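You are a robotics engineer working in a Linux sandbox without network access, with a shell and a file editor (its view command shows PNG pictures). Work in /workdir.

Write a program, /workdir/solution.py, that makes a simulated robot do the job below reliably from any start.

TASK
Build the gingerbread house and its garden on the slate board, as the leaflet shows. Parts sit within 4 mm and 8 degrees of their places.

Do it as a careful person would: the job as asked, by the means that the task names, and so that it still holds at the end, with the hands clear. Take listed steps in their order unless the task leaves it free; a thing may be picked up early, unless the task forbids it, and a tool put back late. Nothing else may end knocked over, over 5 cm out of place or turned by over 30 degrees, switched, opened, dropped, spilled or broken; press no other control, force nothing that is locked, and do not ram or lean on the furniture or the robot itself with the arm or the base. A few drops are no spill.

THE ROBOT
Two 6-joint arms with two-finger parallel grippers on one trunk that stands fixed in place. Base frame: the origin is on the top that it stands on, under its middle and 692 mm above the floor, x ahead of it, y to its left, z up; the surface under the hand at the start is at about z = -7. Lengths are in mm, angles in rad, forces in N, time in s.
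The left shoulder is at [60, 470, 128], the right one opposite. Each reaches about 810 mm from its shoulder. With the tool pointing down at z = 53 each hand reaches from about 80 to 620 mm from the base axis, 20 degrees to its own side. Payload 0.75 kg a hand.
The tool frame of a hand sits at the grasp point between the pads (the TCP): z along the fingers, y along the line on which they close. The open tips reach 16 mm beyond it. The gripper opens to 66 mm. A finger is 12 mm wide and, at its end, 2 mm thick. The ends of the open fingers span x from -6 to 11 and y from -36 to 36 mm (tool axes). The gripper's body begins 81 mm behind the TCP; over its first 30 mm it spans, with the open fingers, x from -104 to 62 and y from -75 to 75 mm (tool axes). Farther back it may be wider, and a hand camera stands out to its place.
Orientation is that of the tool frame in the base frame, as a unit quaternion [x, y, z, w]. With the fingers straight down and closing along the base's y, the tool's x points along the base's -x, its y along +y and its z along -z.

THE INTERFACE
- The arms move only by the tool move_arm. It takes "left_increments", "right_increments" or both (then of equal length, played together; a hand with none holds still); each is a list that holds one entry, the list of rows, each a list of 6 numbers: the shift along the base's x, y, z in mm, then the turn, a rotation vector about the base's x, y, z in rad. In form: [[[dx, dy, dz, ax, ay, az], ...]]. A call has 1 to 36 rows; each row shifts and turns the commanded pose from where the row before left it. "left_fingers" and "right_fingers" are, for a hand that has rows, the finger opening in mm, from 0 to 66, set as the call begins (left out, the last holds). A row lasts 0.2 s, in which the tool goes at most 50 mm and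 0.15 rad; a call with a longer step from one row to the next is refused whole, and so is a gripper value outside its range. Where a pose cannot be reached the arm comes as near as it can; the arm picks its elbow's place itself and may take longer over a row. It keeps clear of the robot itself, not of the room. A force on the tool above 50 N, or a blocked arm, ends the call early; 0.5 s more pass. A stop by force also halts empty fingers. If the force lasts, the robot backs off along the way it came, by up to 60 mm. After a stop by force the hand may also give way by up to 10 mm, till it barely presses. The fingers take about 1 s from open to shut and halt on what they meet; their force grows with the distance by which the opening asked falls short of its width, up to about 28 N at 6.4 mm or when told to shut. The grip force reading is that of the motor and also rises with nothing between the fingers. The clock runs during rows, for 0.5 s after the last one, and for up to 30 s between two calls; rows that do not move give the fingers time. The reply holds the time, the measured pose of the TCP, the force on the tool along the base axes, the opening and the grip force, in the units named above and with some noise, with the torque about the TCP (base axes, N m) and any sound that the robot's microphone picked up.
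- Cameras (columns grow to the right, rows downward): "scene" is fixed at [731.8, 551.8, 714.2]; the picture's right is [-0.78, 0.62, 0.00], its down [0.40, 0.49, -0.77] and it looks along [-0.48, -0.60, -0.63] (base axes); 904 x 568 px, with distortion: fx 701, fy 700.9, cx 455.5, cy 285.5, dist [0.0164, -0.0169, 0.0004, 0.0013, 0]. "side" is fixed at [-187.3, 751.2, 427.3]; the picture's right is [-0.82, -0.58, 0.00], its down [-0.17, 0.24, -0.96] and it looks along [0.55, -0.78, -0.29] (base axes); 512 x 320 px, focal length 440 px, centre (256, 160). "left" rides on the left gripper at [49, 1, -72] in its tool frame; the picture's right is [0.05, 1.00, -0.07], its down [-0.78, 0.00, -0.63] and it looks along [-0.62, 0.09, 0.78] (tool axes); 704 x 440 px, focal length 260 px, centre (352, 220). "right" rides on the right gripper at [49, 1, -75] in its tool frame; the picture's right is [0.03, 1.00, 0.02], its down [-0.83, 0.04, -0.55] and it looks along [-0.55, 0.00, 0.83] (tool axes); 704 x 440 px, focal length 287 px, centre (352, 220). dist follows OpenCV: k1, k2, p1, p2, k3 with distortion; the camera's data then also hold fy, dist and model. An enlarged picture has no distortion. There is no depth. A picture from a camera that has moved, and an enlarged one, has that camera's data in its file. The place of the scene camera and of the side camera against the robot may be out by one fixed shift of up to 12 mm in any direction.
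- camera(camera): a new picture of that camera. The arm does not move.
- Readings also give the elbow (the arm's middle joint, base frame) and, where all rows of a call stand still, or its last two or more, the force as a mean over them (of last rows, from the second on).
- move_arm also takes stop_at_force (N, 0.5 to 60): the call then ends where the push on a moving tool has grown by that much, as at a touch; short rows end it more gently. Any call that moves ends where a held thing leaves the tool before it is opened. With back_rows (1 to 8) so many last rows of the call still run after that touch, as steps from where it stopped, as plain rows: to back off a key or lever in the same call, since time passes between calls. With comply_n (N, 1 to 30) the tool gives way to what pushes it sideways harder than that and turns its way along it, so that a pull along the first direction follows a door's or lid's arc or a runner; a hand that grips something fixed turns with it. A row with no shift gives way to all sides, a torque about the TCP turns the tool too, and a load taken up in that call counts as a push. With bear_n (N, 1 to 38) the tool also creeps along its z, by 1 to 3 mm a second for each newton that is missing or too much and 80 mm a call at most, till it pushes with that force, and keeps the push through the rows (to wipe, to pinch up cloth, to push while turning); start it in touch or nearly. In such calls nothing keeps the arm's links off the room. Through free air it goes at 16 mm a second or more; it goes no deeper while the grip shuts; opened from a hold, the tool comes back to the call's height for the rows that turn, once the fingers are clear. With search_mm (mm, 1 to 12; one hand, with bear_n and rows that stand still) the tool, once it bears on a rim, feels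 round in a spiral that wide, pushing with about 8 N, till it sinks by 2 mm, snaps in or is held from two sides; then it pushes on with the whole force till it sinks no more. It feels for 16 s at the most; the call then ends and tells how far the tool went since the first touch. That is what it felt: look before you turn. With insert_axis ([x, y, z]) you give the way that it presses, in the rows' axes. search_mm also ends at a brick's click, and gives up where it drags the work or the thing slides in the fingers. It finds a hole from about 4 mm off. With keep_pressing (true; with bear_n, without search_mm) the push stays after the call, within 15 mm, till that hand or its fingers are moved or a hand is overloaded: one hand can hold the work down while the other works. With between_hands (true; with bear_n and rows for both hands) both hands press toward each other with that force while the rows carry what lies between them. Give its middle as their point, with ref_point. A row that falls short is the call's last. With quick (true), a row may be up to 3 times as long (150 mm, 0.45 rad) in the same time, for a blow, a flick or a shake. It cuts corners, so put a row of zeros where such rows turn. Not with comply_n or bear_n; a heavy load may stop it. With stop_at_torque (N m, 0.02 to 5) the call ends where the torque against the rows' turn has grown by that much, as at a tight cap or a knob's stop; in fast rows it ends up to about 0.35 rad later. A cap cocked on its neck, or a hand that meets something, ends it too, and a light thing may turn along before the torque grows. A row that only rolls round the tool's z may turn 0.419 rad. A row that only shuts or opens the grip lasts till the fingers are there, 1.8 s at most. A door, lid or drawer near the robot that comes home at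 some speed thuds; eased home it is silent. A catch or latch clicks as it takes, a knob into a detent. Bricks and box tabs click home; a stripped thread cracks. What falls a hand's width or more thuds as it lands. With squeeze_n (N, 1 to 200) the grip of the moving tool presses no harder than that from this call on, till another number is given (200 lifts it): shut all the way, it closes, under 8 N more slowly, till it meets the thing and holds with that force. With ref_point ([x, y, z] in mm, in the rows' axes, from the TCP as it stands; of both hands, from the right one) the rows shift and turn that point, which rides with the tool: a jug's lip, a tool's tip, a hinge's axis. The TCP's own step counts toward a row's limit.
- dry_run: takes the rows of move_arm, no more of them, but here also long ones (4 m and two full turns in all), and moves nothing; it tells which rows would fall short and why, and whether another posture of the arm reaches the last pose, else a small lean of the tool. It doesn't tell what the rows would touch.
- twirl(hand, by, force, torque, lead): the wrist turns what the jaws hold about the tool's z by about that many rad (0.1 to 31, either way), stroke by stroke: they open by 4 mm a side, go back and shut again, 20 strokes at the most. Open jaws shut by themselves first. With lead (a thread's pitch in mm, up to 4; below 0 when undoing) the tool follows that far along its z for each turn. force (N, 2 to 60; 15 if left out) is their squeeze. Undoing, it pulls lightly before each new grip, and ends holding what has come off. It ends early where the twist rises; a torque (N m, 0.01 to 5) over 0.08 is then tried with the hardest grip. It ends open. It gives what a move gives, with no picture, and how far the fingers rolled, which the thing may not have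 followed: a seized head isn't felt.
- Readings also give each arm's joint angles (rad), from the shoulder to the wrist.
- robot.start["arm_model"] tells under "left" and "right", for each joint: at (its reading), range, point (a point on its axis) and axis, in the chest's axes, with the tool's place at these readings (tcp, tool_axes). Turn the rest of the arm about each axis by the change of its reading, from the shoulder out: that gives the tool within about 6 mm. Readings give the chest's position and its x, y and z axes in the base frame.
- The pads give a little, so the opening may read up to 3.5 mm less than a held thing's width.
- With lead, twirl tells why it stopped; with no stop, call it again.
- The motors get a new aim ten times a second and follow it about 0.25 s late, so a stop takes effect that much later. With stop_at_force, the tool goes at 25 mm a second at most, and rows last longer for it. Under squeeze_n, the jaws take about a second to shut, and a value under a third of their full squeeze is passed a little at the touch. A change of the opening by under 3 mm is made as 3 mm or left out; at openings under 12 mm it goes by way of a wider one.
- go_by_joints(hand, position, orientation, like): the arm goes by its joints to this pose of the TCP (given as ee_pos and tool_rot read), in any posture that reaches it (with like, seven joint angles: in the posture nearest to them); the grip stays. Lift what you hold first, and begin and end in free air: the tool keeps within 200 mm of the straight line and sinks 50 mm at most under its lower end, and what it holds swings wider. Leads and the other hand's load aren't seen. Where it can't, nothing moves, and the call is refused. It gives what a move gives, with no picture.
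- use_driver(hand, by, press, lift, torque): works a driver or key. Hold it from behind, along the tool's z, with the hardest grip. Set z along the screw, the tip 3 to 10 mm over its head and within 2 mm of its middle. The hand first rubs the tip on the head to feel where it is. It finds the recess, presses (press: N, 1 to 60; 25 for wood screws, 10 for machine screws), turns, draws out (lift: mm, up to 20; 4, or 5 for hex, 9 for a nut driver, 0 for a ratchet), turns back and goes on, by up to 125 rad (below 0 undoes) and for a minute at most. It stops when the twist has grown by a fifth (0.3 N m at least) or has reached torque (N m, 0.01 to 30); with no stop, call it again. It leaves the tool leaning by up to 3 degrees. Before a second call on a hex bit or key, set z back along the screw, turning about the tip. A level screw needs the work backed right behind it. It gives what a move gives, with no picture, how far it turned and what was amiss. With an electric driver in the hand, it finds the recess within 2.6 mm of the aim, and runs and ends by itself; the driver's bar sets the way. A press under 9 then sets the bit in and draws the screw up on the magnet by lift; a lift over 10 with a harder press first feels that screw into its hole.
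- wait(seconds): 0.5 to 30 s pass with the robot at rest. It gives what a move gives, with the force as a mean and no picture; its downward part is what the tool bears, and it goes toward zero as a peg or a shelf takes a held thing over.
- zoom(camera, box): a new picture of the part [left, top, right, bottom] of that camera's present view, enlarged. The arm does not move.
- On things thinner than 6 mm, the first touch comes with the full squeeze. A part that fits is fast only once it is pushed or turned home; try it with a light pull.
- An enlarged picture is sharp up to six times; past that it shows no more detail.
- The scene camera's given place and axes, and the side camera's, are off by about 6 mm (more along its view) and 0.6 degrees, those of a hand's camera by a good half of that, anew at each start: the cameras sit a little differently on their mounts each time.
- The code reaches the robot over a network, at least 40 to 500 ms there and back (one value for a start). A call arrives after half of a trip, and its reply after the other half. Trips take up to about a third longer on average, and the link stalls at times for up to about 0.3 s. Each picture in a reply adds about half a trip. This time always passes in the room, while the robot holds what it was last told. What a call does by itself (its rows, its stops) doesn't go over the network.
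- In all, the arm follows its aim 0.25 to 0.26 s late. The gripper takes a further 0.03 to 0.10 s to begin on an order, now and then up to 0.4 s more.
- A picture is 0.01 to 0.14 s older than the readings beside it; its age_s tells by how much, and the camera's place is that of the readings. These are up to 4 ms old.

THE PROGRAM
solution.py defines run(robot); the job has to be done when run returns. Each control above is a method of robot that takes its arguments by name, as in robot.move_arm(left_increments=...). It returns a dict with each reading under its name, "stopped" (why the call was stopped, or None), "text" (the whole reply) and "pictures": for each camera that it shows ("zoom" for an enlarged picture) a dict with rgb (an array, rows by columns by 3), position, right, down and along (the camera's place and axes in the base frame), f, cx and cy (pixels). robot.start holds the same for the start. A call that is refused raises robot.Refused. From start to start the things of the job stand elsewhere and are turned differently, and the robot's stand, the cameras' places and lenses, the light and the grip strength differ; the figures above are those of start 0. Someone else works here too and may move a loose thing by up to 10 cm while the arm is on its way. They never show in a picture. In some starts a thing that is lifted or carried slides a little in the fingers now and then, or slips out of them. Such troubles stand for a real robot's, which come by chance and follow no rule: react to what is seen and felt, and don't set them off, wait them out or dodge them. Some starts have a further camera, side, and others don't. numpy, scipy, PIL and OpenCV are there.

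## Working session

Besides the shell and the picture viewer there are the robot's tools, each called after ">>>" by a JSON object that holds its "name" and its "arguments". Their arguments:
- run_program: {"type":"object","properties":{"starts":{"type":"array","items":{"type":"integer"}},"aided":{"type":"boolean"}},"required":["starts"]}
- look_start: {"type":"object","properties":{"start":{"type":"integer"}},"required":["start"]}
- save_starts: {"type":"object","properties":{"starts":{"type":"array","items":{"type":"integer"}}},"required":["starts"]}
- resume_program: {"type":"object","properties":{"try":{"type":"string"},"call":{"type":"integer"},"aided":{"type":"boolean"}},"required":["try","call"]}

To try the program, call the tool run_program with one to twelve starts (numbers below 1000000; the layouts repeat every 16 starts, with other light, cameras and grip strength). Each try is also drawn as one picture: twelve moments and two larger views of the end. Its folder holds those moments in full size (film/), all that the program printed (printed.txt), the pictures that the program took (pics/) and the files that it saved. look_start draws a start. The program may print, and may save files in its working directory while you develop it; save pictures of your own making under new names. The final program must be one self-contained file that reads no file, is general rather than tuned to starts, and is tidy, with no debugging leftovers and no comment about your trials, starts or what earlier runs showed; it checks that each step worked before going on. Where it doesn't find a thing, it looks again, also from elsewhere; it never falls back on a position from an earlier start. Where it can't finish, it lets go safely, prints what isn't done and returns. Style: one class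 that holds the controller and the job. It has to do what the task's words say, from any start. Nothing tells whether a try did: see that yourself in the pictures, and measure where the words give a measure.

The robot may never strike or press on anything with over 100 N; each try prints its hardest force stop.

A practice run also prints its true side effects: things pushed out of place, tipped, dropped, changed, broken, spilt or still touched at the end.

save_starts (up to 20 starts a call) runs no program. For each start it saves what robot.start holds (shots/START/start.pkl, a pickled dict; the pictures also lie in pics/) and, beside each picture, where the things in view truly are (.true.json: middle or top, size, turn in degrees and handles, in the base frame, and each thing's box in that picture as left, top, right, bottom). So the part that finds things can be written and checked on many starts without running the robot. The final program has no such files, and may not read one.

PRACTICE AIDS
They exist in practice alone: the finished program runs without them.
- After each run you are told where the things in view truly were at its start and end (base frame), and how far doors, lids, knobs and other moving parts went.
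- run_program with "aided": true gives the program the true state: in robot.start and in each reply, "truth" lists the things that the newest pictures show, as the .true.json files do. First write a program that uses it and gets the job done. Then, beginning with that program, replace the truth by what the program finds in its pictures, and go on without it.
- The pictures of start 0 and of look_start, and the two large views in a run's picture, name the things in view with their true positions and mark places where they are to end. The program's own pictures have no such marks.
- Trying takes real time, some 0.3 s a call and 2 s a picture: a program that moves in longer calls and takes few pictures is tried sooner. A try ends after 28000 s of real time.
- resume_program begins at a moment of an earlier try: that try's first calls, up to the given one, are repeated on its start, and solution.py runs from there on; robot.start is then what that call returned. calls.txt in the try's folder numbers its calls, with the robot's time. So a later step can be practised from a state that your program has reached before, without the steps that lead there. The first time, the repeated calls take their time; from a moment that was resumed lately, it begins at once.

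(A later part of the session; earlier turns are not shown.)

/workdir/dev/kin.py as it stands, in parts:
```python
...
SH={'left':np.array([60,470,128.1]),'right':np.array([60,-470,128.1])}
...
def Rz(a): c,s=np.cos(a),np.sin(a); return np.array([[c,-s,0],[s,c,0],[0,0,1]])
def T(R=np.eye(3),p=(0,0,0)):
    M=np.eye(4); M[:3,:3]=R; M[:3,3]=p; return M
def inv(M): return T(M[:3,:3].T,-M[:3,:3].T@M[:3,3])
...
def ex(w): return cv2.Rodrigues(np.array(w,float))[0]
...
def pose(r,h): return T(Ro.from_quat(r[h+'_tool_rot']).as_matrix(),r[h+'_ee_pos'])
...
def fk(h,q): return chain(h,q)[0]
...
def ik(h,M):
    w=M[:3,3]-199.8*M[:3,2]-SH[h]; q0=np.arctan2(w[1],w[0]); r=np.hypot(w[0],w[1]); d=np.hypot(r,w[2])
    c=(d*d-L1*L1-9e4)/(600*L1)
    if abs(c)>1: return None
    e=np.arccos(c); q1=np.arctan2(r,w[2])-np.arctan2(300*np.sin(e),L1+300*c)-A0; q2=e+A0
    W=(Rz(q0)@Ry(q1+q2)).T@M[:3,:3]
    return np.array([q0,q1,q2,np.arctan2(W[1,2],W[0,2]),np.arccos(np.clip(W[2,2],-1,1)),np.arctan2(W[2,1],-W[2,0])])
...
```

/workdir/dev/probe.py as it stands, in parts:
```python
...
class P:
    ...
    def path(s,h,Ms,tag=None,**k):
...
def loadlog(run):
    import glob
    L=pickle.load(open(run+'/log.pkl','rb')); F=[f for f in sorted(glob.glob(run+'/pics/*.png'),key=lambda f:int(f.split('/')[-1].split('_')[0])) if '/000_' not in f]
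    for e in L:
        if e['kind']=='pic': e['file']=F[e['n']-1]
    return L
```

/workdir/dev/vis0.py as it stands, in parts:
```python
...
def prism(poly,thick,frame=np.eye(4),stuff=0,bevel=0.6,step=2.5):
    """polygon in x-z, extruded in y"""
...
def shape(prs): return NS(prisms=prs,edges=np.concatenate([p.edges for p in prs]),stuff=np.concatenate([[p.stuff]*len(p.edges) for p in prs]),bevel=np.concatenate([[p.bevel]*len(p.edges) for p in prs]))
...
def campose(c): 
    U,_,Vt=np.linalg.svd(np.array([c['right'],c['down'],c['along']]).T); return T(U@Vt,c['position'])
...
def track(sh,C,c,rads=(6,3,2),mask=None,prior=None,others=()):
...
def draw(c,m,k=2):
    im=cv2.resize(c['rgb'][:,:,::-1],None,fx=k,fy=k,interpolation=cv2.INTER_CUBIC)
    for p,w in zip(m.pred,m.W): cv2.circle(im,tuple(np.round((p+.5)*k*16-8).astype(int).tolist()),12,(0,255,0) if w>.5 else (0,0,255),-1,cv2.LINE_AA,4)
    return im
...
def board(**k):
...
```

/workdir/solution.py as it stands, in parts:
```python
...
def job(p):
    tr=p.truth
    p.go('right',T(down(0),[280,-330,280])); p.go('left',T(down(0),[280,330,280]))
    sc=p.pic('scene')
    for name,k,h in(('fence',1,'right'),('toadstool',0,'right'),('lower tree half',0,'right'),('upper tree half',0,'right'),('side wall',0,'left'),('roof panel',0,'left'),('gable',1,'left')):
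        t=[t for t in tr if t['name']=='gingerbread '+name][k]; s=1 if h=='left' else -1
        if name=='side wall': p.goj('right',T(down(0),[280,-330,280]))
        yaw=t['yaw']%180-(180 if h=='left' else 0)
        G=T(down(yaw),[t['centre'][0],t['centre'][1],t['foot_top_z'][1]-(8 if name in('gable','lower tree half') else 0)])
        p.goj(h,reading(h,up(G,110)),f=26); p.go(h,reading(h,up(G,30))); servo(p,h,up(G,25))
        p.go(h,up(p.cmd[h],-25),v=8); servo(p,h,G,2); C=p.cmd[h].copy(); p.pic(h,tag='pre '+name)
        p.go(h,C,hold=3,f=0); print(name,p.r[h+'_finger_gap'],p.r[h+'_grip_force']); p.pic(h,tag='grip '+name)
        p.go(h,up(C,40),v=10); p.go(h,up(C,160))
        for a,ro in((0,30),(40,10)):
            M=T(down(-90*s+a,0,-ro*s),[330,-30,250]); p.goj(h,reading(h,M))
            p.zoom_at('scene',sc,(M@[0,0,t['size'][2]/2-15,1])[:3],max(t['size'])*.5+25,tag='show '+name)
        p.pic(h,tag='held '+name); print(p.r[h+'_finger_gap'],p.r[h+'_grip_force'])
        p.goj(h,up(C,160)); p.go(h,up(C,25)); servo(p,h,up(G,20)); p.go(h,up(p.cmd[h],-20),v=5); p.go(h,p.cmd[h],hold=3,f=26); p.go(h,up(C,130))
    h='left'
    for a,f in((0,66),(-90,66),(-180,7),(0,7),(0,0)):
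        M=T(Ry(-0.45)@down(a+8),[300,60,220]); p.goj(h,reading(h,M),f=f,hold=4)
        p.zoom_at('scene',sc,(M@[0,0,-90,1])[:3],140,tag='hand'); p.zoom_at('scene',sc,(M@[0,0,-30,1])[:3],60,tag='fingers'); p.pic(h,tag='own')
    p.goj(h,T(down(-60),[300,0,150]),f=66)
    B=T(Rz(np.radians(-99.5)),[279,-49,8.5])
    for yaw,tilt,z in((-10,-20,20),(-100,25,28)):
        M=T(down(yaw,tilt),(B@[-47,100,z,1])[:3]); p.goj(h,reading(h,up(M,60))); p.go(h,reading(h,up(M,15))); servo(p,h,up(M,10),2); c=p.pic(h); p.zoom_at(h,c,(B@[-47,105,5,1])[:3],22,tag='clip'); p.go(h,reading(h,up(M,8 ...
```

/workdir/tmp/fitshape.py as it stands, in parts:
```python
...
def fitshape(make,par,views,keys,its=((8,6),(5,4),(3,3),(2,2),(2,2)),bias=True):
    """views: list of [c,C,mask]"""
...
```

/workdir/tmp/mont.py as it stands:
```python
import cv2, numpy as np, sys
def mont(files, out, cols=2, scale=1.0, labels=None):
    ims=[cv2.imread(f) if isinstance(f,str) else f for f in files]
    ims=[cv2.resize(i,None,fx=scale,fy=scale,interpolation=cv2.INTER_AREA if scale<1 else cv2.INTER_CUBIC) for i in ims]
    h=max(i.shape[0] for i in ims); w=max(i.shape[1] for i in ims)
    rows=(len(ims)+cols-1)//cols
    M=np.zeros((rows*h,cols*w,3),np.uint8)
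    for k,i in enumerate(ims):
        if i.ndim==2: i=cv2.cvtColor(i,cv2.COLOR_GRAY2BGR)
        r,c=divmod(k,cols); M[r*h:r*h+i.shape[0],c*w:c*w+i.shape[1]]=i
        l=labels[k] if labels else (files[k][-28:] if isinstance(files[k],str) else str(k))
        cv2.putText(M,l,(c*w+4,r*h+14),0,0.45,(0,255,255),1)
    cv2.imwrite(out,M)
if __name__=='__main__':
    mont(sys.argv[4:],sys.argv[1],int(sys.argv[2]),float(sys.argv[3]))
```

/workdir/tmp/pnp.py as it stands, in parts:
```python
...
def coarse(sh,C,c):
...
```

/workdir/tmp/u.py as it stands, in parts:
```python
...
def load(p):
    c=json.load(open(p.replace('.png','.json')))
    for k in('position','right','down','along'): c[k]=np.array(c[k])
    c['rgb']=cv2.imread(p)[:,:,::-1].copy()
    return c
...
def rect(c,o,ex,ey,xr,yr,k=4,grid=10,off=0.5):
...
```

View /workdir/start0/pics/000_scene.png

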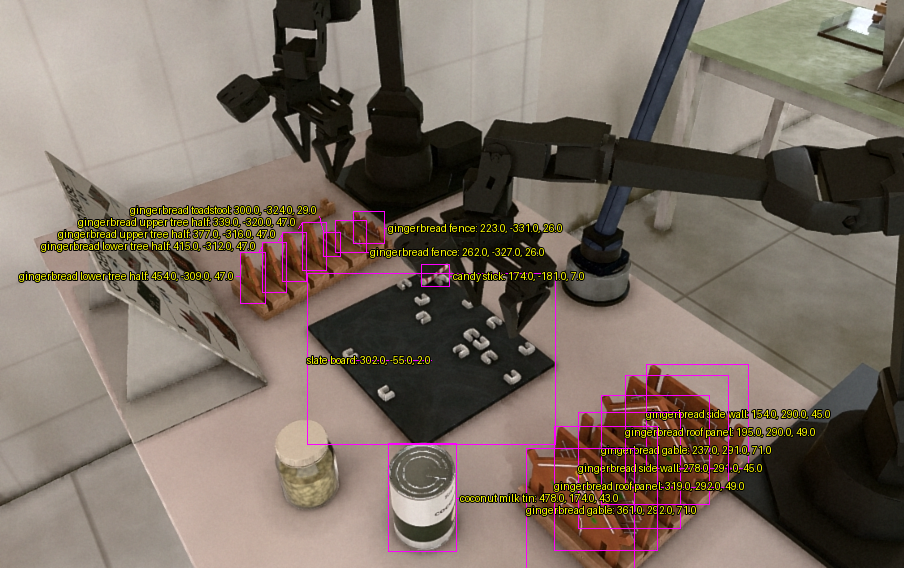

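```bash
cd /workdir && ls runs/003_start13/pics; python3 tmp/mont.py tmp/a.png 3 0.6 runs/006_start11/pics/{022,055,088,121,155}_zoom.png runs/006_start11/pics/003_scene.png; cat runs/006_start11/printed.txt; cat shots/11/pics/000_scene.true.json | head -c 3500
```

```text
000_left.json
000_left.png
000_right.json
000_right.png
000_scene.json
000_scene.png
000_side.json
000_side.png
001_zoom.json
001_zoom.png
002_zoom.json
002_zoom.png
003_zoom.json
003_zoom.png
004_zoom.json
004_zoom.png
005_zoom.json
005_zoom.png
006_zoom.json
006_zoom.png
007_zoom.json
007_zoom.png
008_zoom.json
008_zoom.png
009_zoom.json
009_zoom.png
010_zoom.json
010_zoom.png
011_left.json
011_left.png
fence 4.4 27.2
4.2 27.2
toadstool 4.1 26.9
3.7 27.2
lower tree half 4.2 26.5
3.9 26.7
upper tree half 3.9 27.3
3.6 27.2
side wall 4.4 27.0
Traceback (most recent call last):
  File "solution.py", line 11, in run
    try: job(p)
         ~~~^^^
  File "solution.py", line 33, in job
    M=T(down(-90*s+a,0,-ro*s),[330,-30,250]); p.goj(h,reading(h,M))
                                                      ~~~~~~~^^^^^
  File "solution.py", line 7, in reading
    return fk(h,ik(h,inv(S@tw(a[18:])@inv(S))@M)-(a[:6]+a[6:12]*[0,5,3.7,0,0,0])/1000)
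                ~~~~~~~~~~~~~~~~~~~~~~~~~~~~~~~~^~~~~~~~~~~~~~~~~~~~~~~~~~~~~~~~~~~~~
TypeError: unsupported operand type(s) for -: 'NoneType' and 'float'
{"time_s": 0.0, "things": [{"name": "slate board", "centre": [279.0, -49.0, 9.0], "size": [293.0, 244.0, 19.0], "yaw": -100.0, "tilt": 0, "foot_top_z": [0.0, 18.0], "box": [331, 313, 601, 496]}, {"name": "gingerbread side wall", "centre": [185.0, 270.0, 53.0], "size": [137.0, 7.0, 78.0], "yaw": 85.0, "tilt": 0, "foot_top_z": [14.0, 92.0], "box": [665, 318, 783, 372]}, {"name": "gingerbread side wall", "centre": [227.0, 266.0, 53.0], "size": [137.0, 7.0, 78.0], "yaw": 85.0, "tilt": 0, "foot_top_z": [14.0, 92.0], "box": [664, 338, 785, 379]}, {"name": "gingerbread gable", "centre": [353.0, 255.0, 80.0], "size": [152.0, 7.0, 132.0], "yaw": 85.0, "tilt": 0, "foot_top_z": [14.0, 146.0], "box": [658, 383, 796, 455]}, {"name": "gingerbread gable", "centre": [395.0, 251.0, 80.0], "size": [152.0, 7.0, 132.0], "yaw": 85.0, "tilt": 0, "foot_top_z": [14.0, 146.0], "box": [655, 410, 799, 501]}, {"name": "gingerbread lower tree half", "centre": [386.0, -337.0, 55.0], "size": [55.0, 7.0, 82.0], "yaw": 77.0, "tilt": 0, "foot_top_z": [14.0, 96.0], "box": [215, 363, 255, 418]}, {"name": "gingerbread lower tree half", "centre": [349.0, -328.0, 55.0], "size": [55.0, 7.0, 82.0], "yaw": 76.0, "tilt": 0, "foot_top_z": [14.0, 96.0], "box": [235, 344, 273, 397]}, {"name": "gingerbread upper tree half", "centre": [424.0, -347.0, 55.0], "size": [55.0, 7.0, 82.0], "yaw": 76.0, "tilt": 0, "foot_top_z": [14.0, 96.0], "box": [194, 383, 235, 439]}, {"name": "gingerbread upper tree half", "centre": [311.0, -318.0, 55.0], "size": [55.0, 7.0, 82.0], "yaw": 76.0, "tilt": 0, "foot_top_z": [14.0, 96.0], "box": [254, 326, 290, 378]}, {"name": "gingerbread fence",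 "centre": [197.0, -289.0, 33.0], "size": [78.0, 7.0, 39.0], "yaw": 76.0, "tilt": 0, "foot_top_z": [14.0, 53.0], "box": [295, 298, 344, 330]}, {"name": "gingerbread fence", "centre": [235.0, -299.0, 33.0], "size": [78.0, 7.0, 39.0], "yaw": 76.0, "tilt": 0, "foot_top_z": [14.0, 53.0], "box": [279, 313, 330, 346]}, {"name": "gingerbread toadstool", "centre": [273.0, -309.0, 36.0], "size": [41.0, 7.0, 46.0], "yaw": 76.0, "tilt": 0, "foot_top_z": [14.0, 59.0], "box": [275, 331, 301, 358]}, {"name": "gingerbread roof panel", "centre": [269.0, 262.0, 57.0], "size": [137.0, 7.0, 86.0], "yaw": 85.0, "tilt": 0, "foot_top_z": [14.0, 100.0], "box": [661, 354, 788, 401]}, {"name": "gingerbread roof panel", "centre": [311.0, 259.0, 57.0], "size": [137.0, 7.0, 86.0], "yaw": 85.0, "tilt": 0, "foot_top_z": [14.0, 100.0], "box": [658, 376, 791, 431]}, {"name": "candy stick", "centre": [395.0, -460.0, 6.0], "size": [127.0, 12.0, 12.0], "yaw": -63.0, "tilt": 0, "foot_top_z": [0.0, 12.0], "box": [95, 395, 198, 421]}, {"name": "narrow biscuit rack", "centre": [311.0, -318.0, 14.0], "size": [98.0, 263.0, 27.0], "yaw": -104.0, "tilt": 0, "foot_top_z": [0.0, 27.0], "box": [176, 307, 356, 463]}]}
```

View /workdir/tmp/a.png

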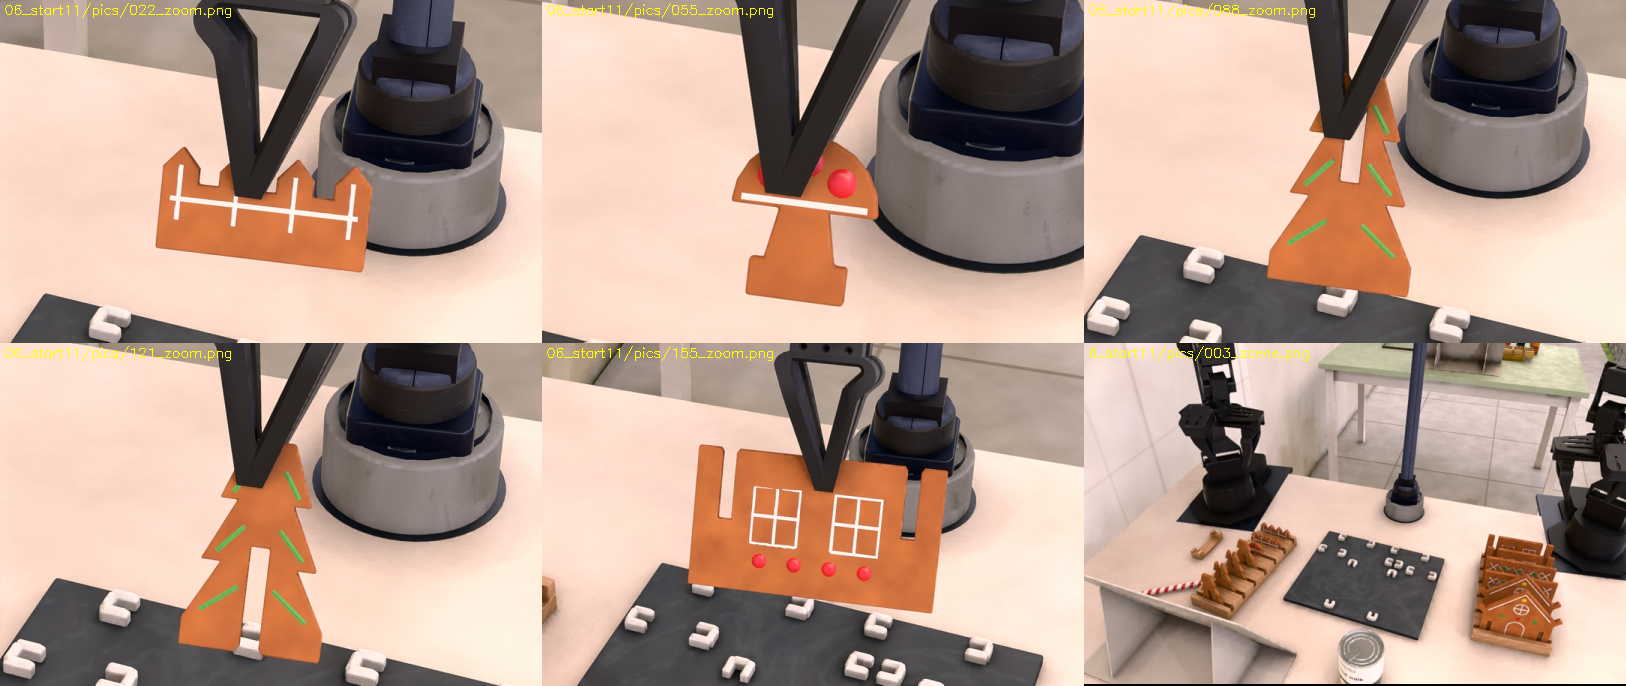

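```bash
cd /workdir && python3 - <<'E'
s=open('solution.py').read()
s=s.replace("(('fence',1,'right'),('toadstool',0,'right'),('lower tree half',0,'right'),('upper tree half',0,'right'),('side wall',0,'left'),('roof panel',0,'left'),('gable',1,'left'))","(('gable',1,'left'),('roof panel',0,'left'))")
s=s.replace("for a,ro in((0,30),(40,10)):","for a,ro in((0,30),(30,10)):").replace("[330,-30,250]","[310,80,250]")
open('solution.py','w').write(s)
E
cp solution.py dev/probe_geo.py
```

```text
(no output)
```

>>> {"name": "run_program", "arguments": {"starts": [11], "aided": true}}

```text
start 11: the program crashed; ended at 94 s after 87 calls; force stops 0; side effects: none; picture: runs/007_start11/film.png
truly, at the start (base frame, mm): slate board middle [279.0, -49.0, 9.0], turned -100.0 degrees; gingerbread side wall middle [185.0, 270.0, 53.0], turned 85.0 degrees; gingerbread side wall middle [227.0, 266.0, 53.0], turned 85.0 degrees; gingerbread gable middle [353.0, 255.0, 80.0], turned 85.0 degrees; gingerbread gable middle [395.0, 251.0, 80.0], turned 85.0 degrees; gingerbread lower tree half middle [386.0, -337.0, 55.0], turned 77.0 degrees; gingerbread lower tree half middle [349.0, -328.0, 55.0], turned 76.0 degrees; gingerbread upper tree half middle [424.0, -347.0, 55.0], turned 76.0 degrees; gingerbread upper tree half middle [311.0, -318.0, 55.0], turned 76.0 degrees; gingerbread fence middle [197.0, -289.0, 33.0], turned 76.0 degrees; gingerbread fence middle [235.0, -299.0, 33.0], turned 76.0 degrees; gingerbread toadstool middle [273.0, -309.0, 36.0], turned 76.0 degrees; gingerbread roof panel middle [269.0, 262.0, 57.0], turned 85.0 degrees; gingerbread roof panel middle [311.0, 259.0, 57.0], turned 85.0 degrees; candy stick middle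 [395.0, -460.0, 6.0], turned -63.0 degrees; narrow biscuit rack middle [311.0, -318.0, 14.0], turned -104.0 degrees
truly, at the end (base frame, mm): slate board middle [279.0, -49.0, 9.0], turned -100.0 degrees; gingerbread side wall middle [186.0, 270.0, 53.0], turned 85.0 degrees; gingerbread side wall middle [223.0, 266.0, 53.0], turned 85.0 degrees; gingerbread gable middle [353.0, 255.0, 80.0], turned 85.0 degrees; gingerbread gable middle [478.0, 244.0, 2.0], turned 85.0 degrees; gingerbread lower tree half middle [386.0, -337.0, 55.0], turned 77.0 degrees; gingerbread lower tree half middle [349.0, -328.0, 55.0], turned 76.0 degrees; gingerbread upper tree half middle [424.0, -347.0, 55.0], turned 76.0 degrees; gingerbread upper tree half middle [311.0, -318.0, 55.0], turned 76.0 degrees; gingerbread fence middle [197.0, -289.0, 33.0], turned 76.0 degrees; gingerbread fence middle [235.0, -299.0, 33.0], turned 76.0 degrees; gingerbread toadstool middle [273.0, -309.0, 36.0], turned 76.0 degrees; gingerbread roof panel middle [261.0, 263.0, 56.0], turned 85.0 degrees; gingerbread roof panel middle [311.0, 259.0, 57.0], turned 85.0 degrees; candy stick middle [395.0, -460.0, 6.0], turned -63.0 degrees; coconut milk tin middle [537.0, -15.0, 51.0], turned 50.0 degrees
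gable 4.2 27.2
4.1 27.2
roof panel 4.2 26.5
4.1 26.3
Traceback (most recent call last):
  File "solution.py", line 11, in run
    try: job(p)
         ~~~^^^
  File "solution.py", line 44, in job
    M=T(down(yaw,tilt),(B@[-47,100,z,1])[:3]); p.goj(h,reading(h,up(M,60))); p.go(h,reading(h,up(M,15))); servo(p,h,up(M,10),2); c=p.pic(h); p.zoom_at(h,c,(B@[-47,105,5,1])[:3],22,tag='clip'); p.go(h,reading(h,up(M,80)))
                                                       ~~~~~~~^^^^^^^^^^^^
  File "solution.py", line 7, in reading
    return fk(h,ik(h,inv(S@tw(a[18:])@inv(S))@M)-(a[:6]+a[6:12]*[0,5,3.7,0,0,0])/1000)
                ~~~~~~~~~~~~~~~~~~~~~~~~~~~~~~~~^~~~~~~~~~~~~~~~~~~~~~~~~~~~~~~~~~~~~
TypeError: unsupported operand type(s) for -: 'NoneType' and 'float'
```

```bash
cd /workdir && ls runs/007_start11/pics/*.png | tr '\n' ' '; python3 - <<'E'
import sys; sys.path[:0]=['dev','tmp']
from probe import *; from mont import mont
L=loadlog('runs/007_start11')
for e in L:
    if e['kind']=='pic': print(e['file'],e['tag'])
F=[e['file'] for e in L if e['kind']=='pic' and e['tag'] and e['tag'].startswith('show')]
mont(F,'tmp/a.png',2,0.9)
for i,e in enumerate(L):
    if e['kind']=='move': print(i,e['tag'],np.round(e['r']['left_ee_pos'],1),np.round(e['r']['left_ee_pos']-e['cmd']['left'][:3,3],1),e['r']['left_ft_force'],e['r']['left_finger_gap']) if 20<i<34 else 0
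E
```

```text
runs/007_start11/pics/000_left.png runs/007_start11/pics/000_right.png runs/007_start11/pics/000_scene.png runs/007_start11/pics/000_side.png runs/007_start11/pics/003_scene.png runs/007_start11/pics/015_left.png runs/007_start11/pics/017_left.png runs/007_start11/pics/022_zoom.png runs/007_start11/pics/024_zoom.png runs/007_start11/pics/025_left.png runs/007_start11/pics/048_left.png runs/007_start11/pics/050_left.png runs/007_start11/pics/055_zoom.png runs/007_start11/pics/057_zoom.png runs/007_start11/pics/058_left.png runs/007_start11/pics/072_zoom.png runs/007_start11/pics/073_zoom.png runs/007_start11/pics/074_left.png runs/007_start11/pics/076_zoom.png runs/007_start11/pics/077_zoom.png runs/007_start11/pics/078_left.png runs/007_start11/pics/081_zoom.png runs/007_start11/pics/082_zoom.png runs/007_start11/pics/083_left.png runs/007_start11/pics/086_zoom.png runs/007_start11/pics/087_zoom.png runs/007_start11/pics/088_left.png runs/007_start11/pics/090_zoom.png runs/007_start11/pics/091_zoom.png runs/007_start11/pics/092_left.png runs/007_start11/pics/099_left.png runs/007_start11/pics/101_zoom.png runs/007_start11/pics/003_scene.png None
runs/007_start11/pics/015_left.png pre gable
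runs/007_start11/pics/017_left.png grip gable
runs/007_start11/pics/022_zoom.png show gable
runs/007_start11/pics/024_zoom.png show gable
runs/007_start11/pics/025_left.png held gable
runs/007_start11/pics/048_left.png pre roof panel
runs/007_start11/pics/050_left.png grip roof panel
runs/007_start11/pics/055_zoom.png show roof panel
runs/007_start11/pics/057_zoom.png show roof panel
runs/007_start11/pics/058_left.png held roof panel
runs/007_start11/pics/072_zoom.png hand
runs/007_start11/pics/073_zoom.png fingers
runs/007_start11/pics/074_left.png own
runs/007_start11/pics/076_zoom.png hand
runs/007_start11/pics/077_zoom.png fingers
runs/007_start11/pics/078_left.png own
runs/007_start11/pics/081_zoom.png hand
runs/007_start11/pics/082_zoom.png fingers
runs/007_start11/pics/083_left.png own
runs/007_start11/pics/086_zoom.png hand
runs/007_start11/pics/087_zoom.png fingers
runs/007_start11/pics/088_left.png own
runs/007_start11/pics/090_zoom.png hand
runs/007_start11/pics/091_zoom.png fingers
runs/007_start11/pics/092_left.png own
runs/007_start11/pics/099_left.png None
runs/007_start11/pics/101_zoom.png clip
23 None [400.9 239.9 285.2] [ 4.5 -2.8 -4. ] [12.3, -8.2, 5.0] 4.1
24 None [395.8 243.7 156.1] [-0.6  1.   1.9] [7.5, -6.3, 3.7] 4.1
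25 servo [395.7 243.8 152.5] [-0.   1.  -4.1] [12.0, -7.6, 2.0] 4.1
26 servo [395.3 244.1 156.6] [ 0.2  1.2 -5.3] [7.1, -5.0, -0.9] 4.1
27 servo [394.6 244.3 158.1] [-0.2  1.5 -5.9] [6.4, -2.6, -3.9] 4.1
28 servo [394.7 244.9 159.1] [-0.3  2.4 -5.7] [5.1, -2.4, -2.9] 4.1
29 None [395.1 244.2 152.1] [0.1 1.7 7.3] [8.7, -3.9, 11.1] 4.1
30 None [394.7 244.  151.6] [-0.3  1.5  6.8] [3.5, -2.4, 4.2] 26.2
31 None [393.8 243.7 265.1] [-2.6  1.   5.9] [-10.7, 6.3, -7.2] 26.2
32 None [267.5 256.2 214.4] [1.2 1.4 3.7] [7.6, -7.7, 3.9] 26.2
33 None [266.2 256.9 142.9] [-0.9  2.2 12.2] [1.6, 0.6, 5.5] 26.2
```

View /workdir/tmp/a.png

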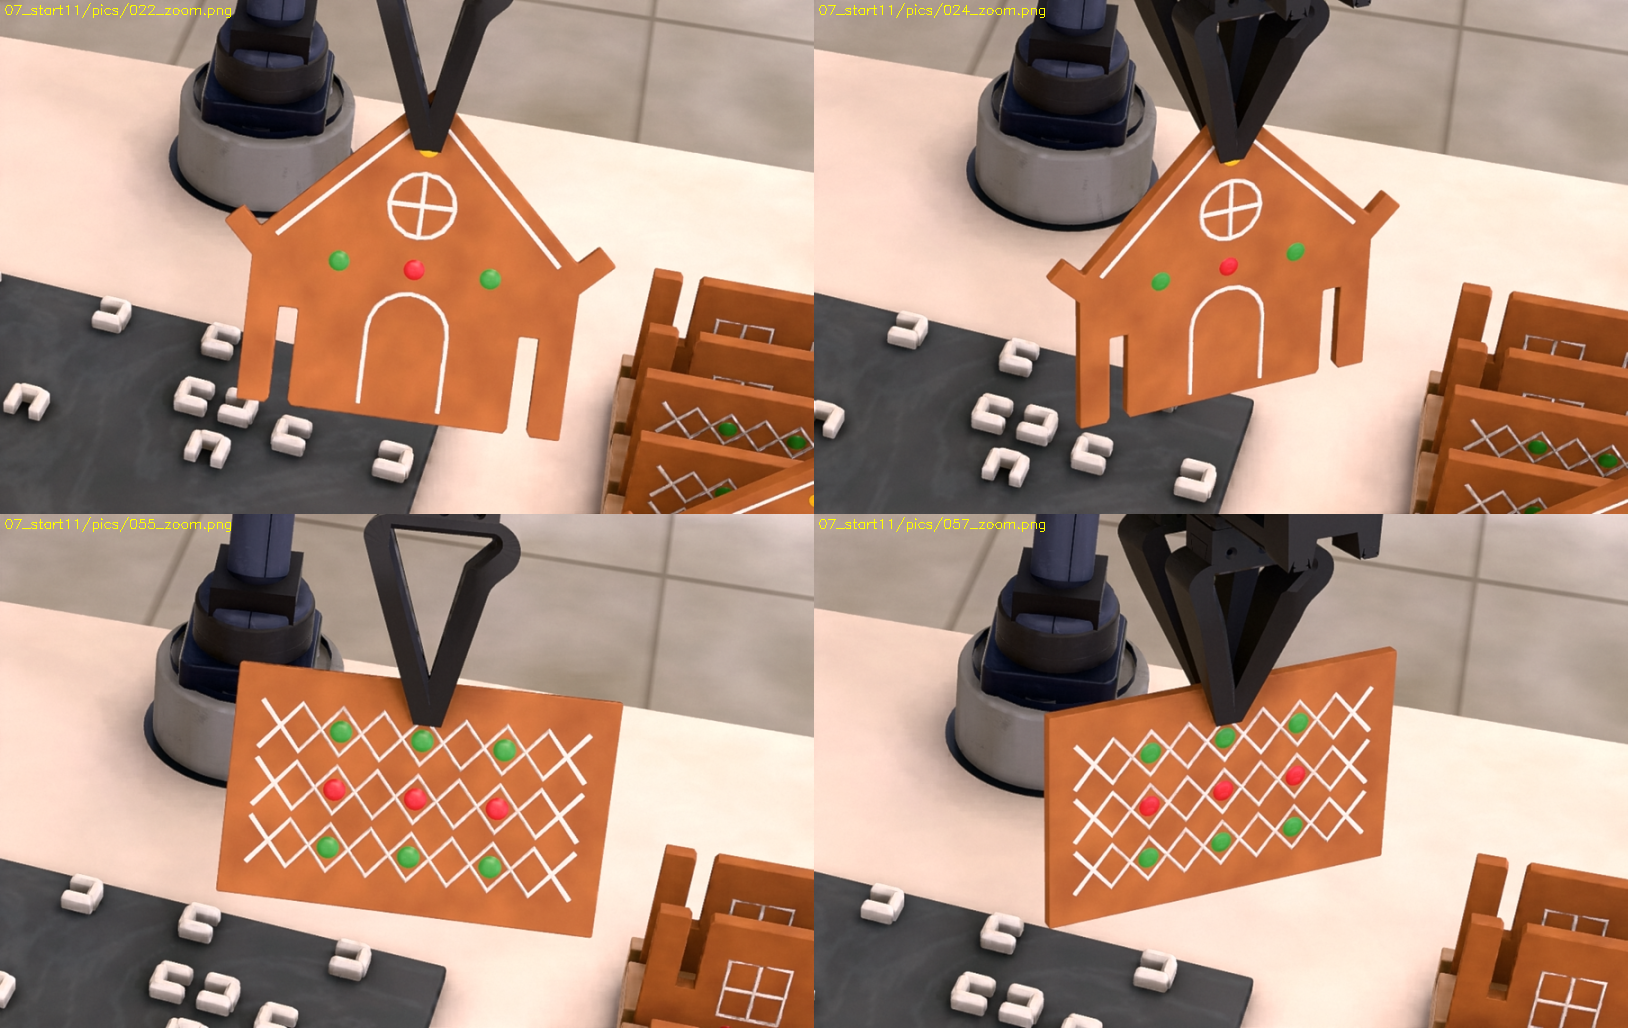

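```bash
cd /workdir && python3 tmp/mont.py tmp/a.png 3 0.66 runs/007_start11/pics/{072,076,081,073,077,082,087}_zoom.png runs/007_start11/pics/099_left.png runs/007_start11/pics/101_zoom.png
```

```text
(no output)
```

View /workdir/tmp/a.png

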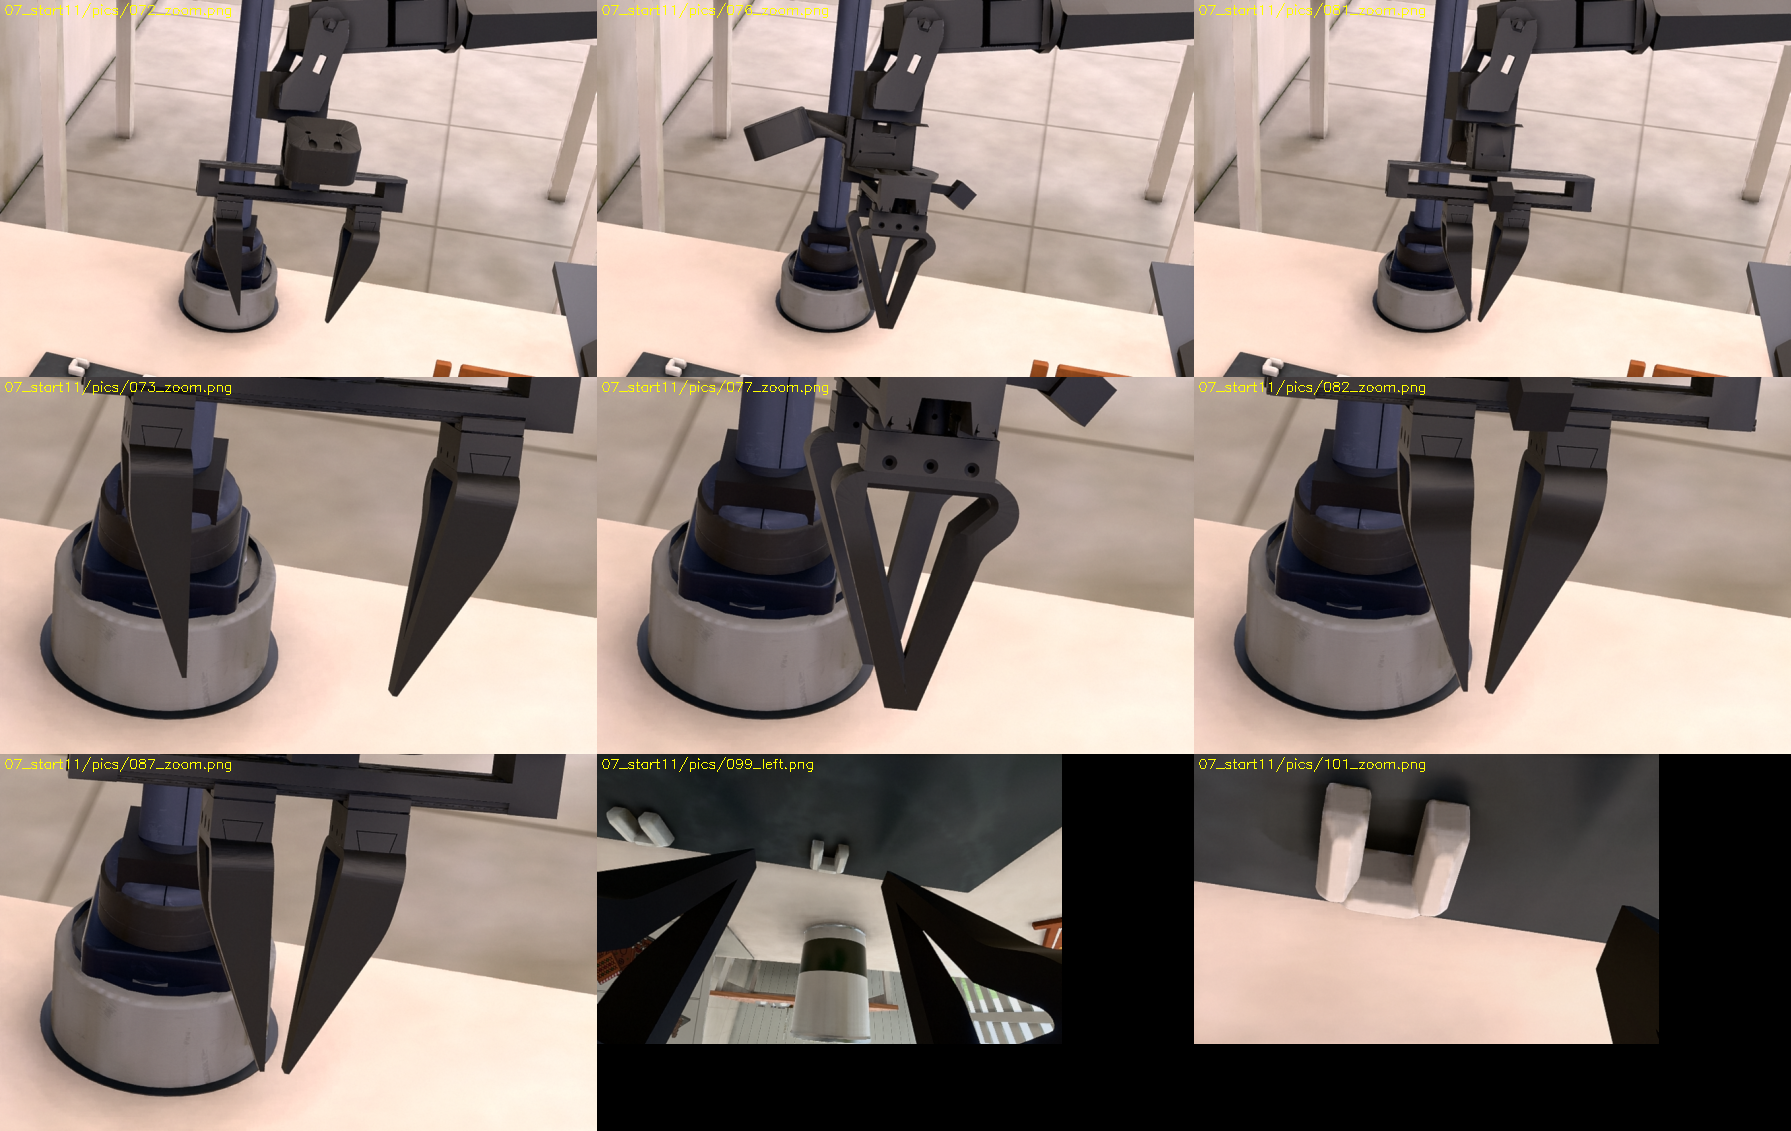

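```bash
cd /workdir && cat > tmp/rectall.py <<'E'
import sys; sys.path[:0]=['dev','tmp']
from probe import *; from u import *
X=pickle.load(open('/workdir/tmp/cal2.pkl','rb'))['runs/005_start11','base']
def tw(x): return T(ex(x[3:]/1000),x[:3])
def true(h,M):
    a=X[5:29] if h=='left' else X[29:]; S=T(p=SH[h])
    return S@tw(a[18:])@inv(S)@fk(h,ik(h,M)+(a[:6]+a[6:12]*[0,5,3.7,0,0,0])/1000)
from pnp import *
def scenefix(run):
    c=load(run+'/pics/003_scene.png'); B=T(Rz(np.radians(-100)),[279,-49,7.5])@tw(np.r_[X[:3],0,0,X[3]]); s=.977
    C0=campose(c); C=inv(B)@C0; C[:3,3]/=s; sh=board(); C,m=track(sh,coarse(sh,C,c)[0],c,(6,3,2),prior=[1]*3+[100]*3); C[:3,3]*=s
    return B@C
def fixed(f,C):
    c=load(f); c['position']=C[:3,3]; c['right'],c['down'],c['along']=C[:3,:3].T; return c
if __name__=='__main__':
  ims=[]; views={}
  for run in('runs/006_start11','runs/007_start11'):
    C=scenefix(run); seen=set()
    for e in loadlog(run):
        if e['kind']=='pic' and e['tag'] and e['tag'].startswith('show'):
            h='left' if e['tag'][5:] in('gable','roof panel','side wall') else 'right'; M=true(h,pose(e['r'],h))
            views.setdefault(e['tag'][5:],[]).append((e['file'],inv(M)@C))
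            if e['tag'] in seen: continue
            seen.add(e['tag']); big=h=='left'
            ims.append(rect(fixed(e['file'],C),M[:3,3],M[:3,0],-M[:3,2],(-90,90) if big else(-54,54),(-140,20) if big else(-86,10),3 if big else 5))
  pickle.dump(views,open('tmp/views.pkl','wb'))
  mont(ims[:6],'tmp/a.png',3)
  ims=[]
  for e in loadlog(run):
    if e['kind']=='pic' and e['tag']=='hand':
        M=true('left',pose(e['r'],'left')); n=e['file'][-12:-9]
        if n in('072','076','081'): ims.append(rect(fixed(e['file'],C),M[:3,3],M[:3,0 if n=='076' else 1],-M[:3,2],(-120,100),(-30,260),2.7,20))
  mont(ims,'tmp/b.png',3)
E
python3 tmp/rectall.py
```

```text
(no output)
```

View /workdir/tmp/a.png

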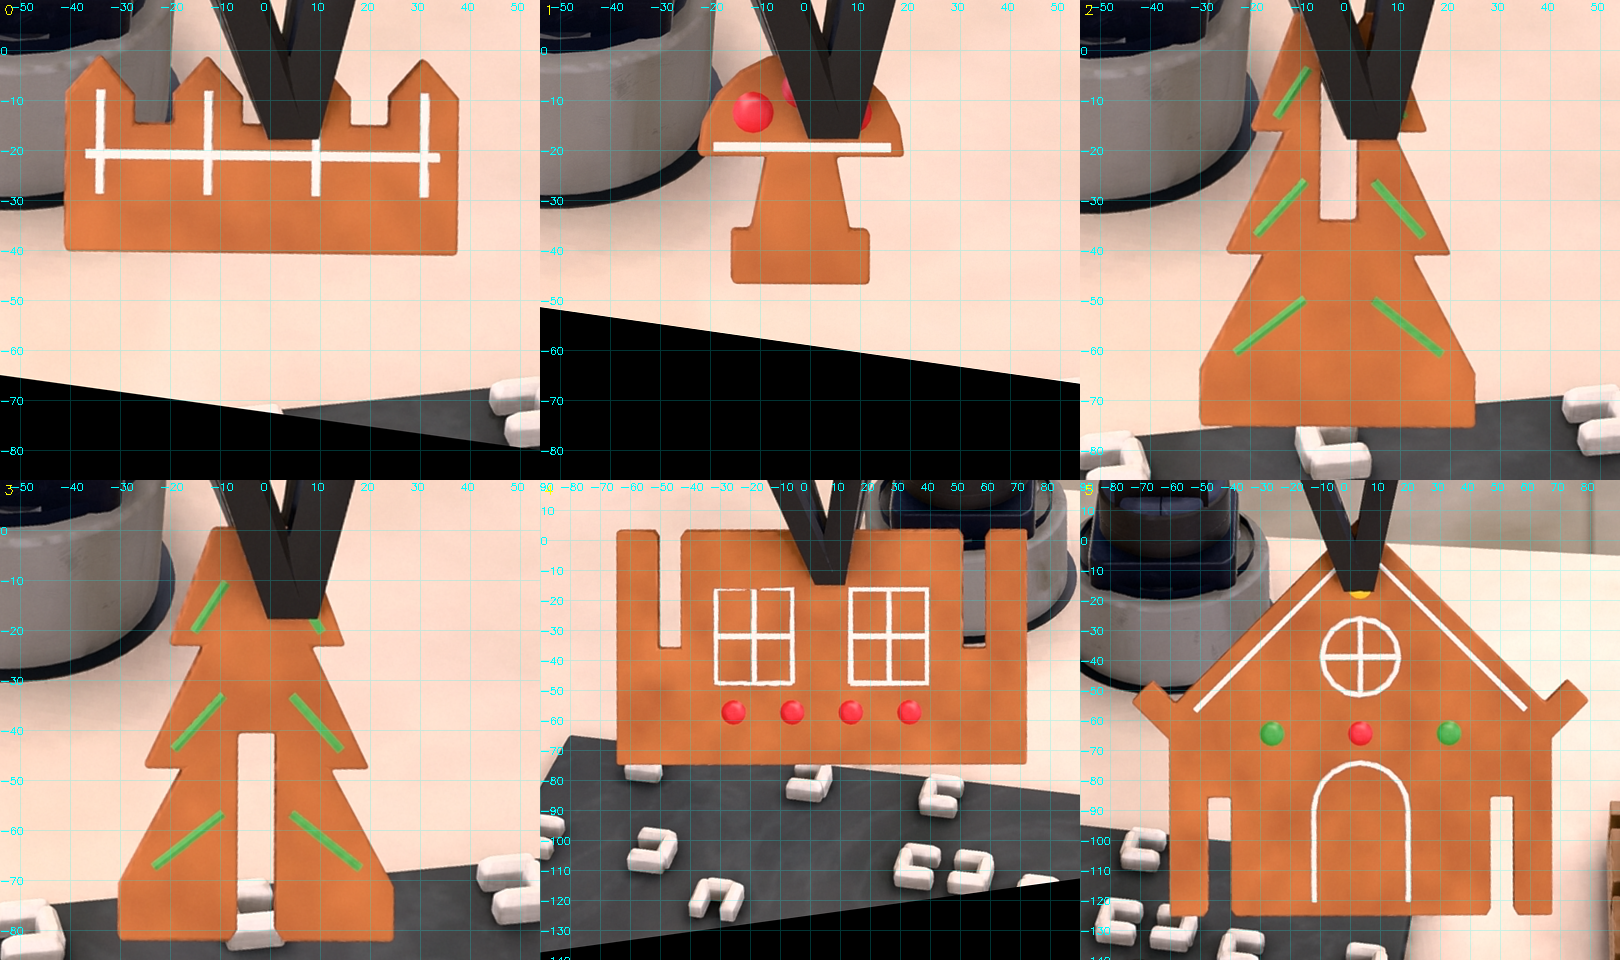

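View /workdir/tmp/b.png

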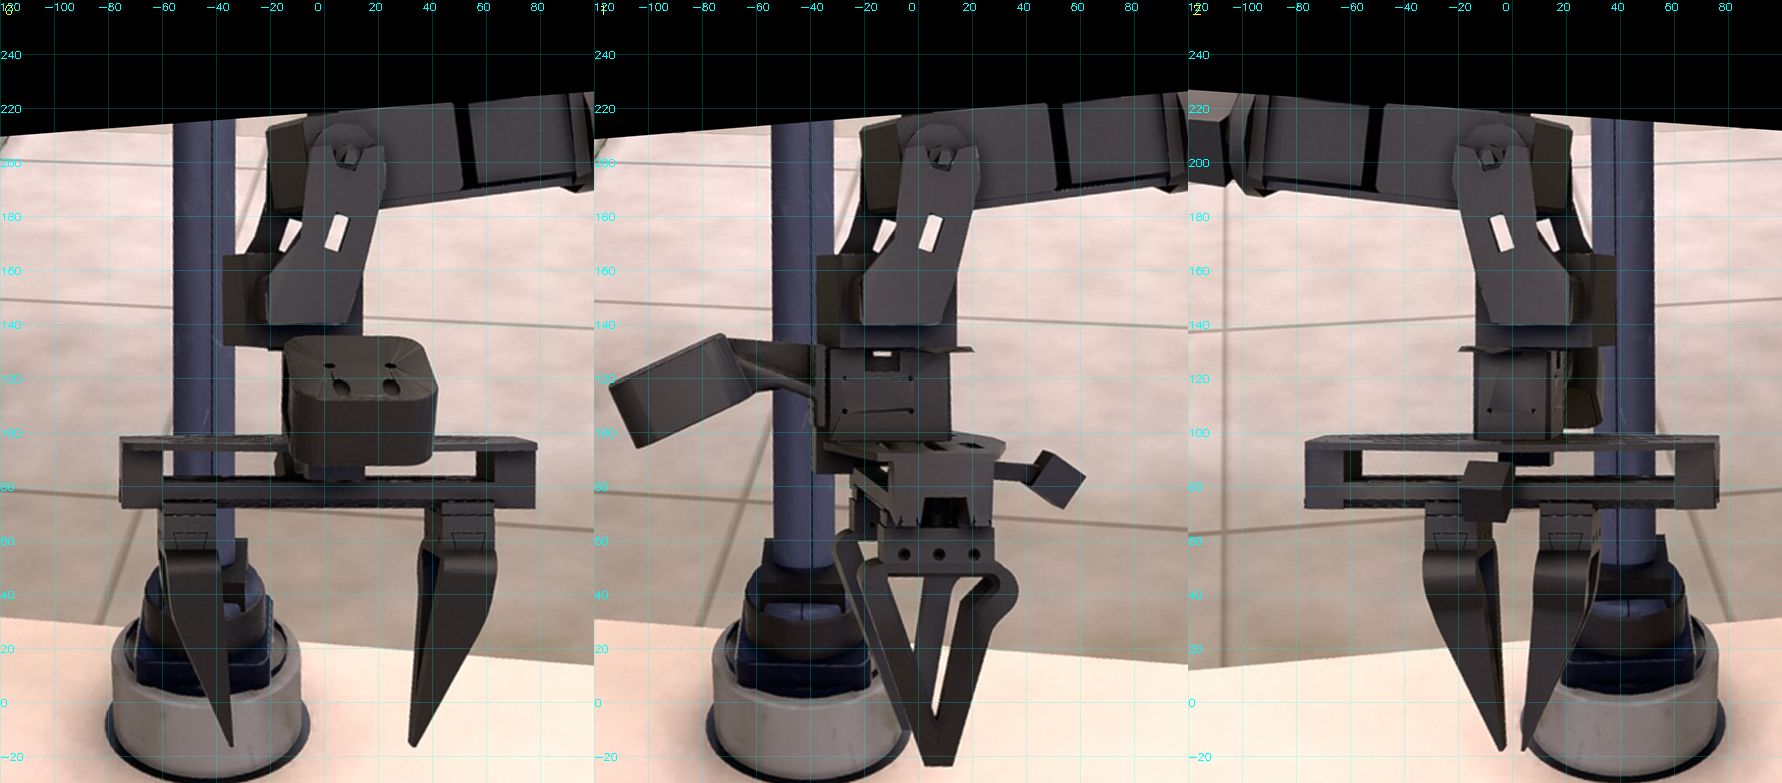

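```bash
cd /workdir && cat > tmp/fitparts.py <<'E'
import sys; sys.path[:0]=['dev','tmp']
from fitshape import *
V=pickle.load(open('tmp/views.pkl','rb'))
def mir(h): return h+[(-x,z) for x,z in h[::-1] if x>0]
def mk(f):
    def make(**k):
        p=NS(**k); return shape([prism(mir(f(p)),p.t,step=1.237,bevel=p.bev)])
    return make
tree=lambda p:[(28,0),(28,p.a),(p.b,p.c),(p.d,p.c),(p.e,p.f),(p.g,p.f),(p.h,p.H)]
TP=dict(a=11,b=15.5,c=35,d=23,e=11,f=60,g=18,h=9,H=84,w=3.9,dp=42,ch=1.5)
S={'fence':(lambda p:[(40,0),(40,p.a),(p.x2,p.H),(p.x2-p.w,p.a),(p.x2-p.w,p.b),(p.x1+p.w,p.b),(p.x1+p.w,p.a),(p.x1,p.H),(p.x1-p.w,p.a),(p.x1-p.w,p.b)],dict(a=33,b=26.5,x1=11,x2=33,w=7,H=40),(-1.8,40.5)),
'toadstool':(lambda p:[(p.a,0),(p.a,p.b),(p.c,p.b),(p.d,p.e),(21,p.e),(p.f,34),(p.g,41),(8,p.h),(0,47)],dict(a=14,b=11,c=10,d=7,e=26,f=19.4,g=14.8,h=45.4),(-2,46.7)),
'lower tree half':(lambda p:tree(p)+[(p.w+p.ch,p.H),(p.w,p.H-p.ch),(p.w,p.dp)],TP,(-2.5,75.2)),
'upper tree half':(lambda p:[(p.w,p.dp),(p.w,p.ch),(p.w+p.ch,0)]+tree(p),TP,(-2.8,82)),
'side wall':(lambda p:[(70,0),(70,p.H),(p.x+p.w+p.ch,p.H),(p.x+p.w,p.H-p.cz),(p.x+p.w,p.dp),(p.x-p.w,p.dp),(p.x-p.w,p.H-p.cz),(p.x-p.w-p.ch,p.H)],dict(H=80,x=52,w=3.9,ch=1.5,cz=1.5,dp=40),(4,74.7)),
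'gable':(lambda p:[(p.x-p.w-p.ch,0),(p.x-p.w,p.cz),(p.x-p.w,p.dp),(p.x+p.w,p.dp),(p.x+p.w,p.cz),(p.x+p.w+p.ch,0),(65,0),(65,p.a),(p.b,p.c),(p.d,p.e),(p.f,p.g),(0,p.H)],dict(H=135,x=48,w=3.9,ch=1.5,cz=1.5,dp=40,a=60,b=78,c=73,d=71,e=80,f=63,g=72),(3.5,124.7)),
'roof panel':(lambda p:[(70,0),(70,p.H)],dict(H=88),(3.5,85))}
ims=[]
for n,(f,par,(x,z)) in S.items():
    par=dict(par,t=7,bev=.5); Pm=T(Rx(np.pi),[x,0,z]); views=[]; print(n)
    for fn,C in V[n]:
        c=load(fn); C=inv(Pm)@C; C[:3,3]/=.977; mask=cv2.dilate((c['rgb'].max(2)<48).astype(np.uint8),np.ones((9,9))); mask[260:]=0
        views.append([c,track(mk(f)(**par),C,c,(20,12,6),mask=mask,prior=[1,1,.3,1e5,1e5,1e5])[0],mask])
    par=fitshape(mk(f),par,views,[k for k in par if k!='t' or len(views)>1],bias=False)
    c,C,mask=views[-1]; C,m=track(mk(f)(**par),C,c,(2,),mask=mask); ims.append(draw(c,m,1)[:,150:750])
mont(ims,'tmp/a.png',4,.75)
E
python3 tmp/fitparts.py | grep -v bias;  python3 tmp/mont.py tmp/b.png 2 0.95 runs/003_start13/pics/{009,010}_zoom.png runs/007_start11/pics/{015,048}_left.png
```

```text
fence
{'a': 32.11, 'b': 26.04, 'x1': 10.99, 'x2': 33.03, 'w': 7.02, 'H': 40.02, 't': 5.26, 'bev': 0.86}
toadstool
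{'a': 13.98, 'b': 11.01, 'c': 10.04, 'd': 7.05, 'e': 26.0, 'f': 19.6, 'g': 14.8, 'h': 45.54, 't': 4.93, 'bev': 0.83}
lower tree half
{'a': 11.06, 'b': 15.1, 'c': 34.89, 'd': 23.08, 'e': 11.12, 'f': 59.85, 'g': 18.05, 'h': 9.0, 'H': 84.0, 'w': 3.88, 'dp': 41.68, 'ch': 1.5, 't': 4.42, 'bev': 0.6}
upper tree half
{'a': 10.98, 'b': 15.1, 'c': 34.81, 'd': 23.03, 'e': 11.11, 'f': 59.74, 'g': 18.03, 'h': 9.0, 'H': 83.79, 'w': 3.89, 'dp': 42.06, 'ch': 1.8, 't': 4.01, 'bev': 0.59}
side wall
{'H': 79.97, 'x': 51.99, 'w': 3.91, 'ch': 1.58, 'cz': 2.04, 'dp': 39.72, 'bev': 1.68}
gable
{'H': 134.99, 'x': 47.98, 'w': 3.88, 'ch': 1.56, 'cz': 2.32, 'dp': 40.23, 'a': 59.9, 'b': 77.77, 'c': 72.79, 'd': 70.68, 'e': 79.81, 'f': 62.8, 'g': 72.18, 't': 5.58, 'bev': 1.2}
roof panel
{'H': 87.9, 't': 4.98, 'bev': -0.02}
```

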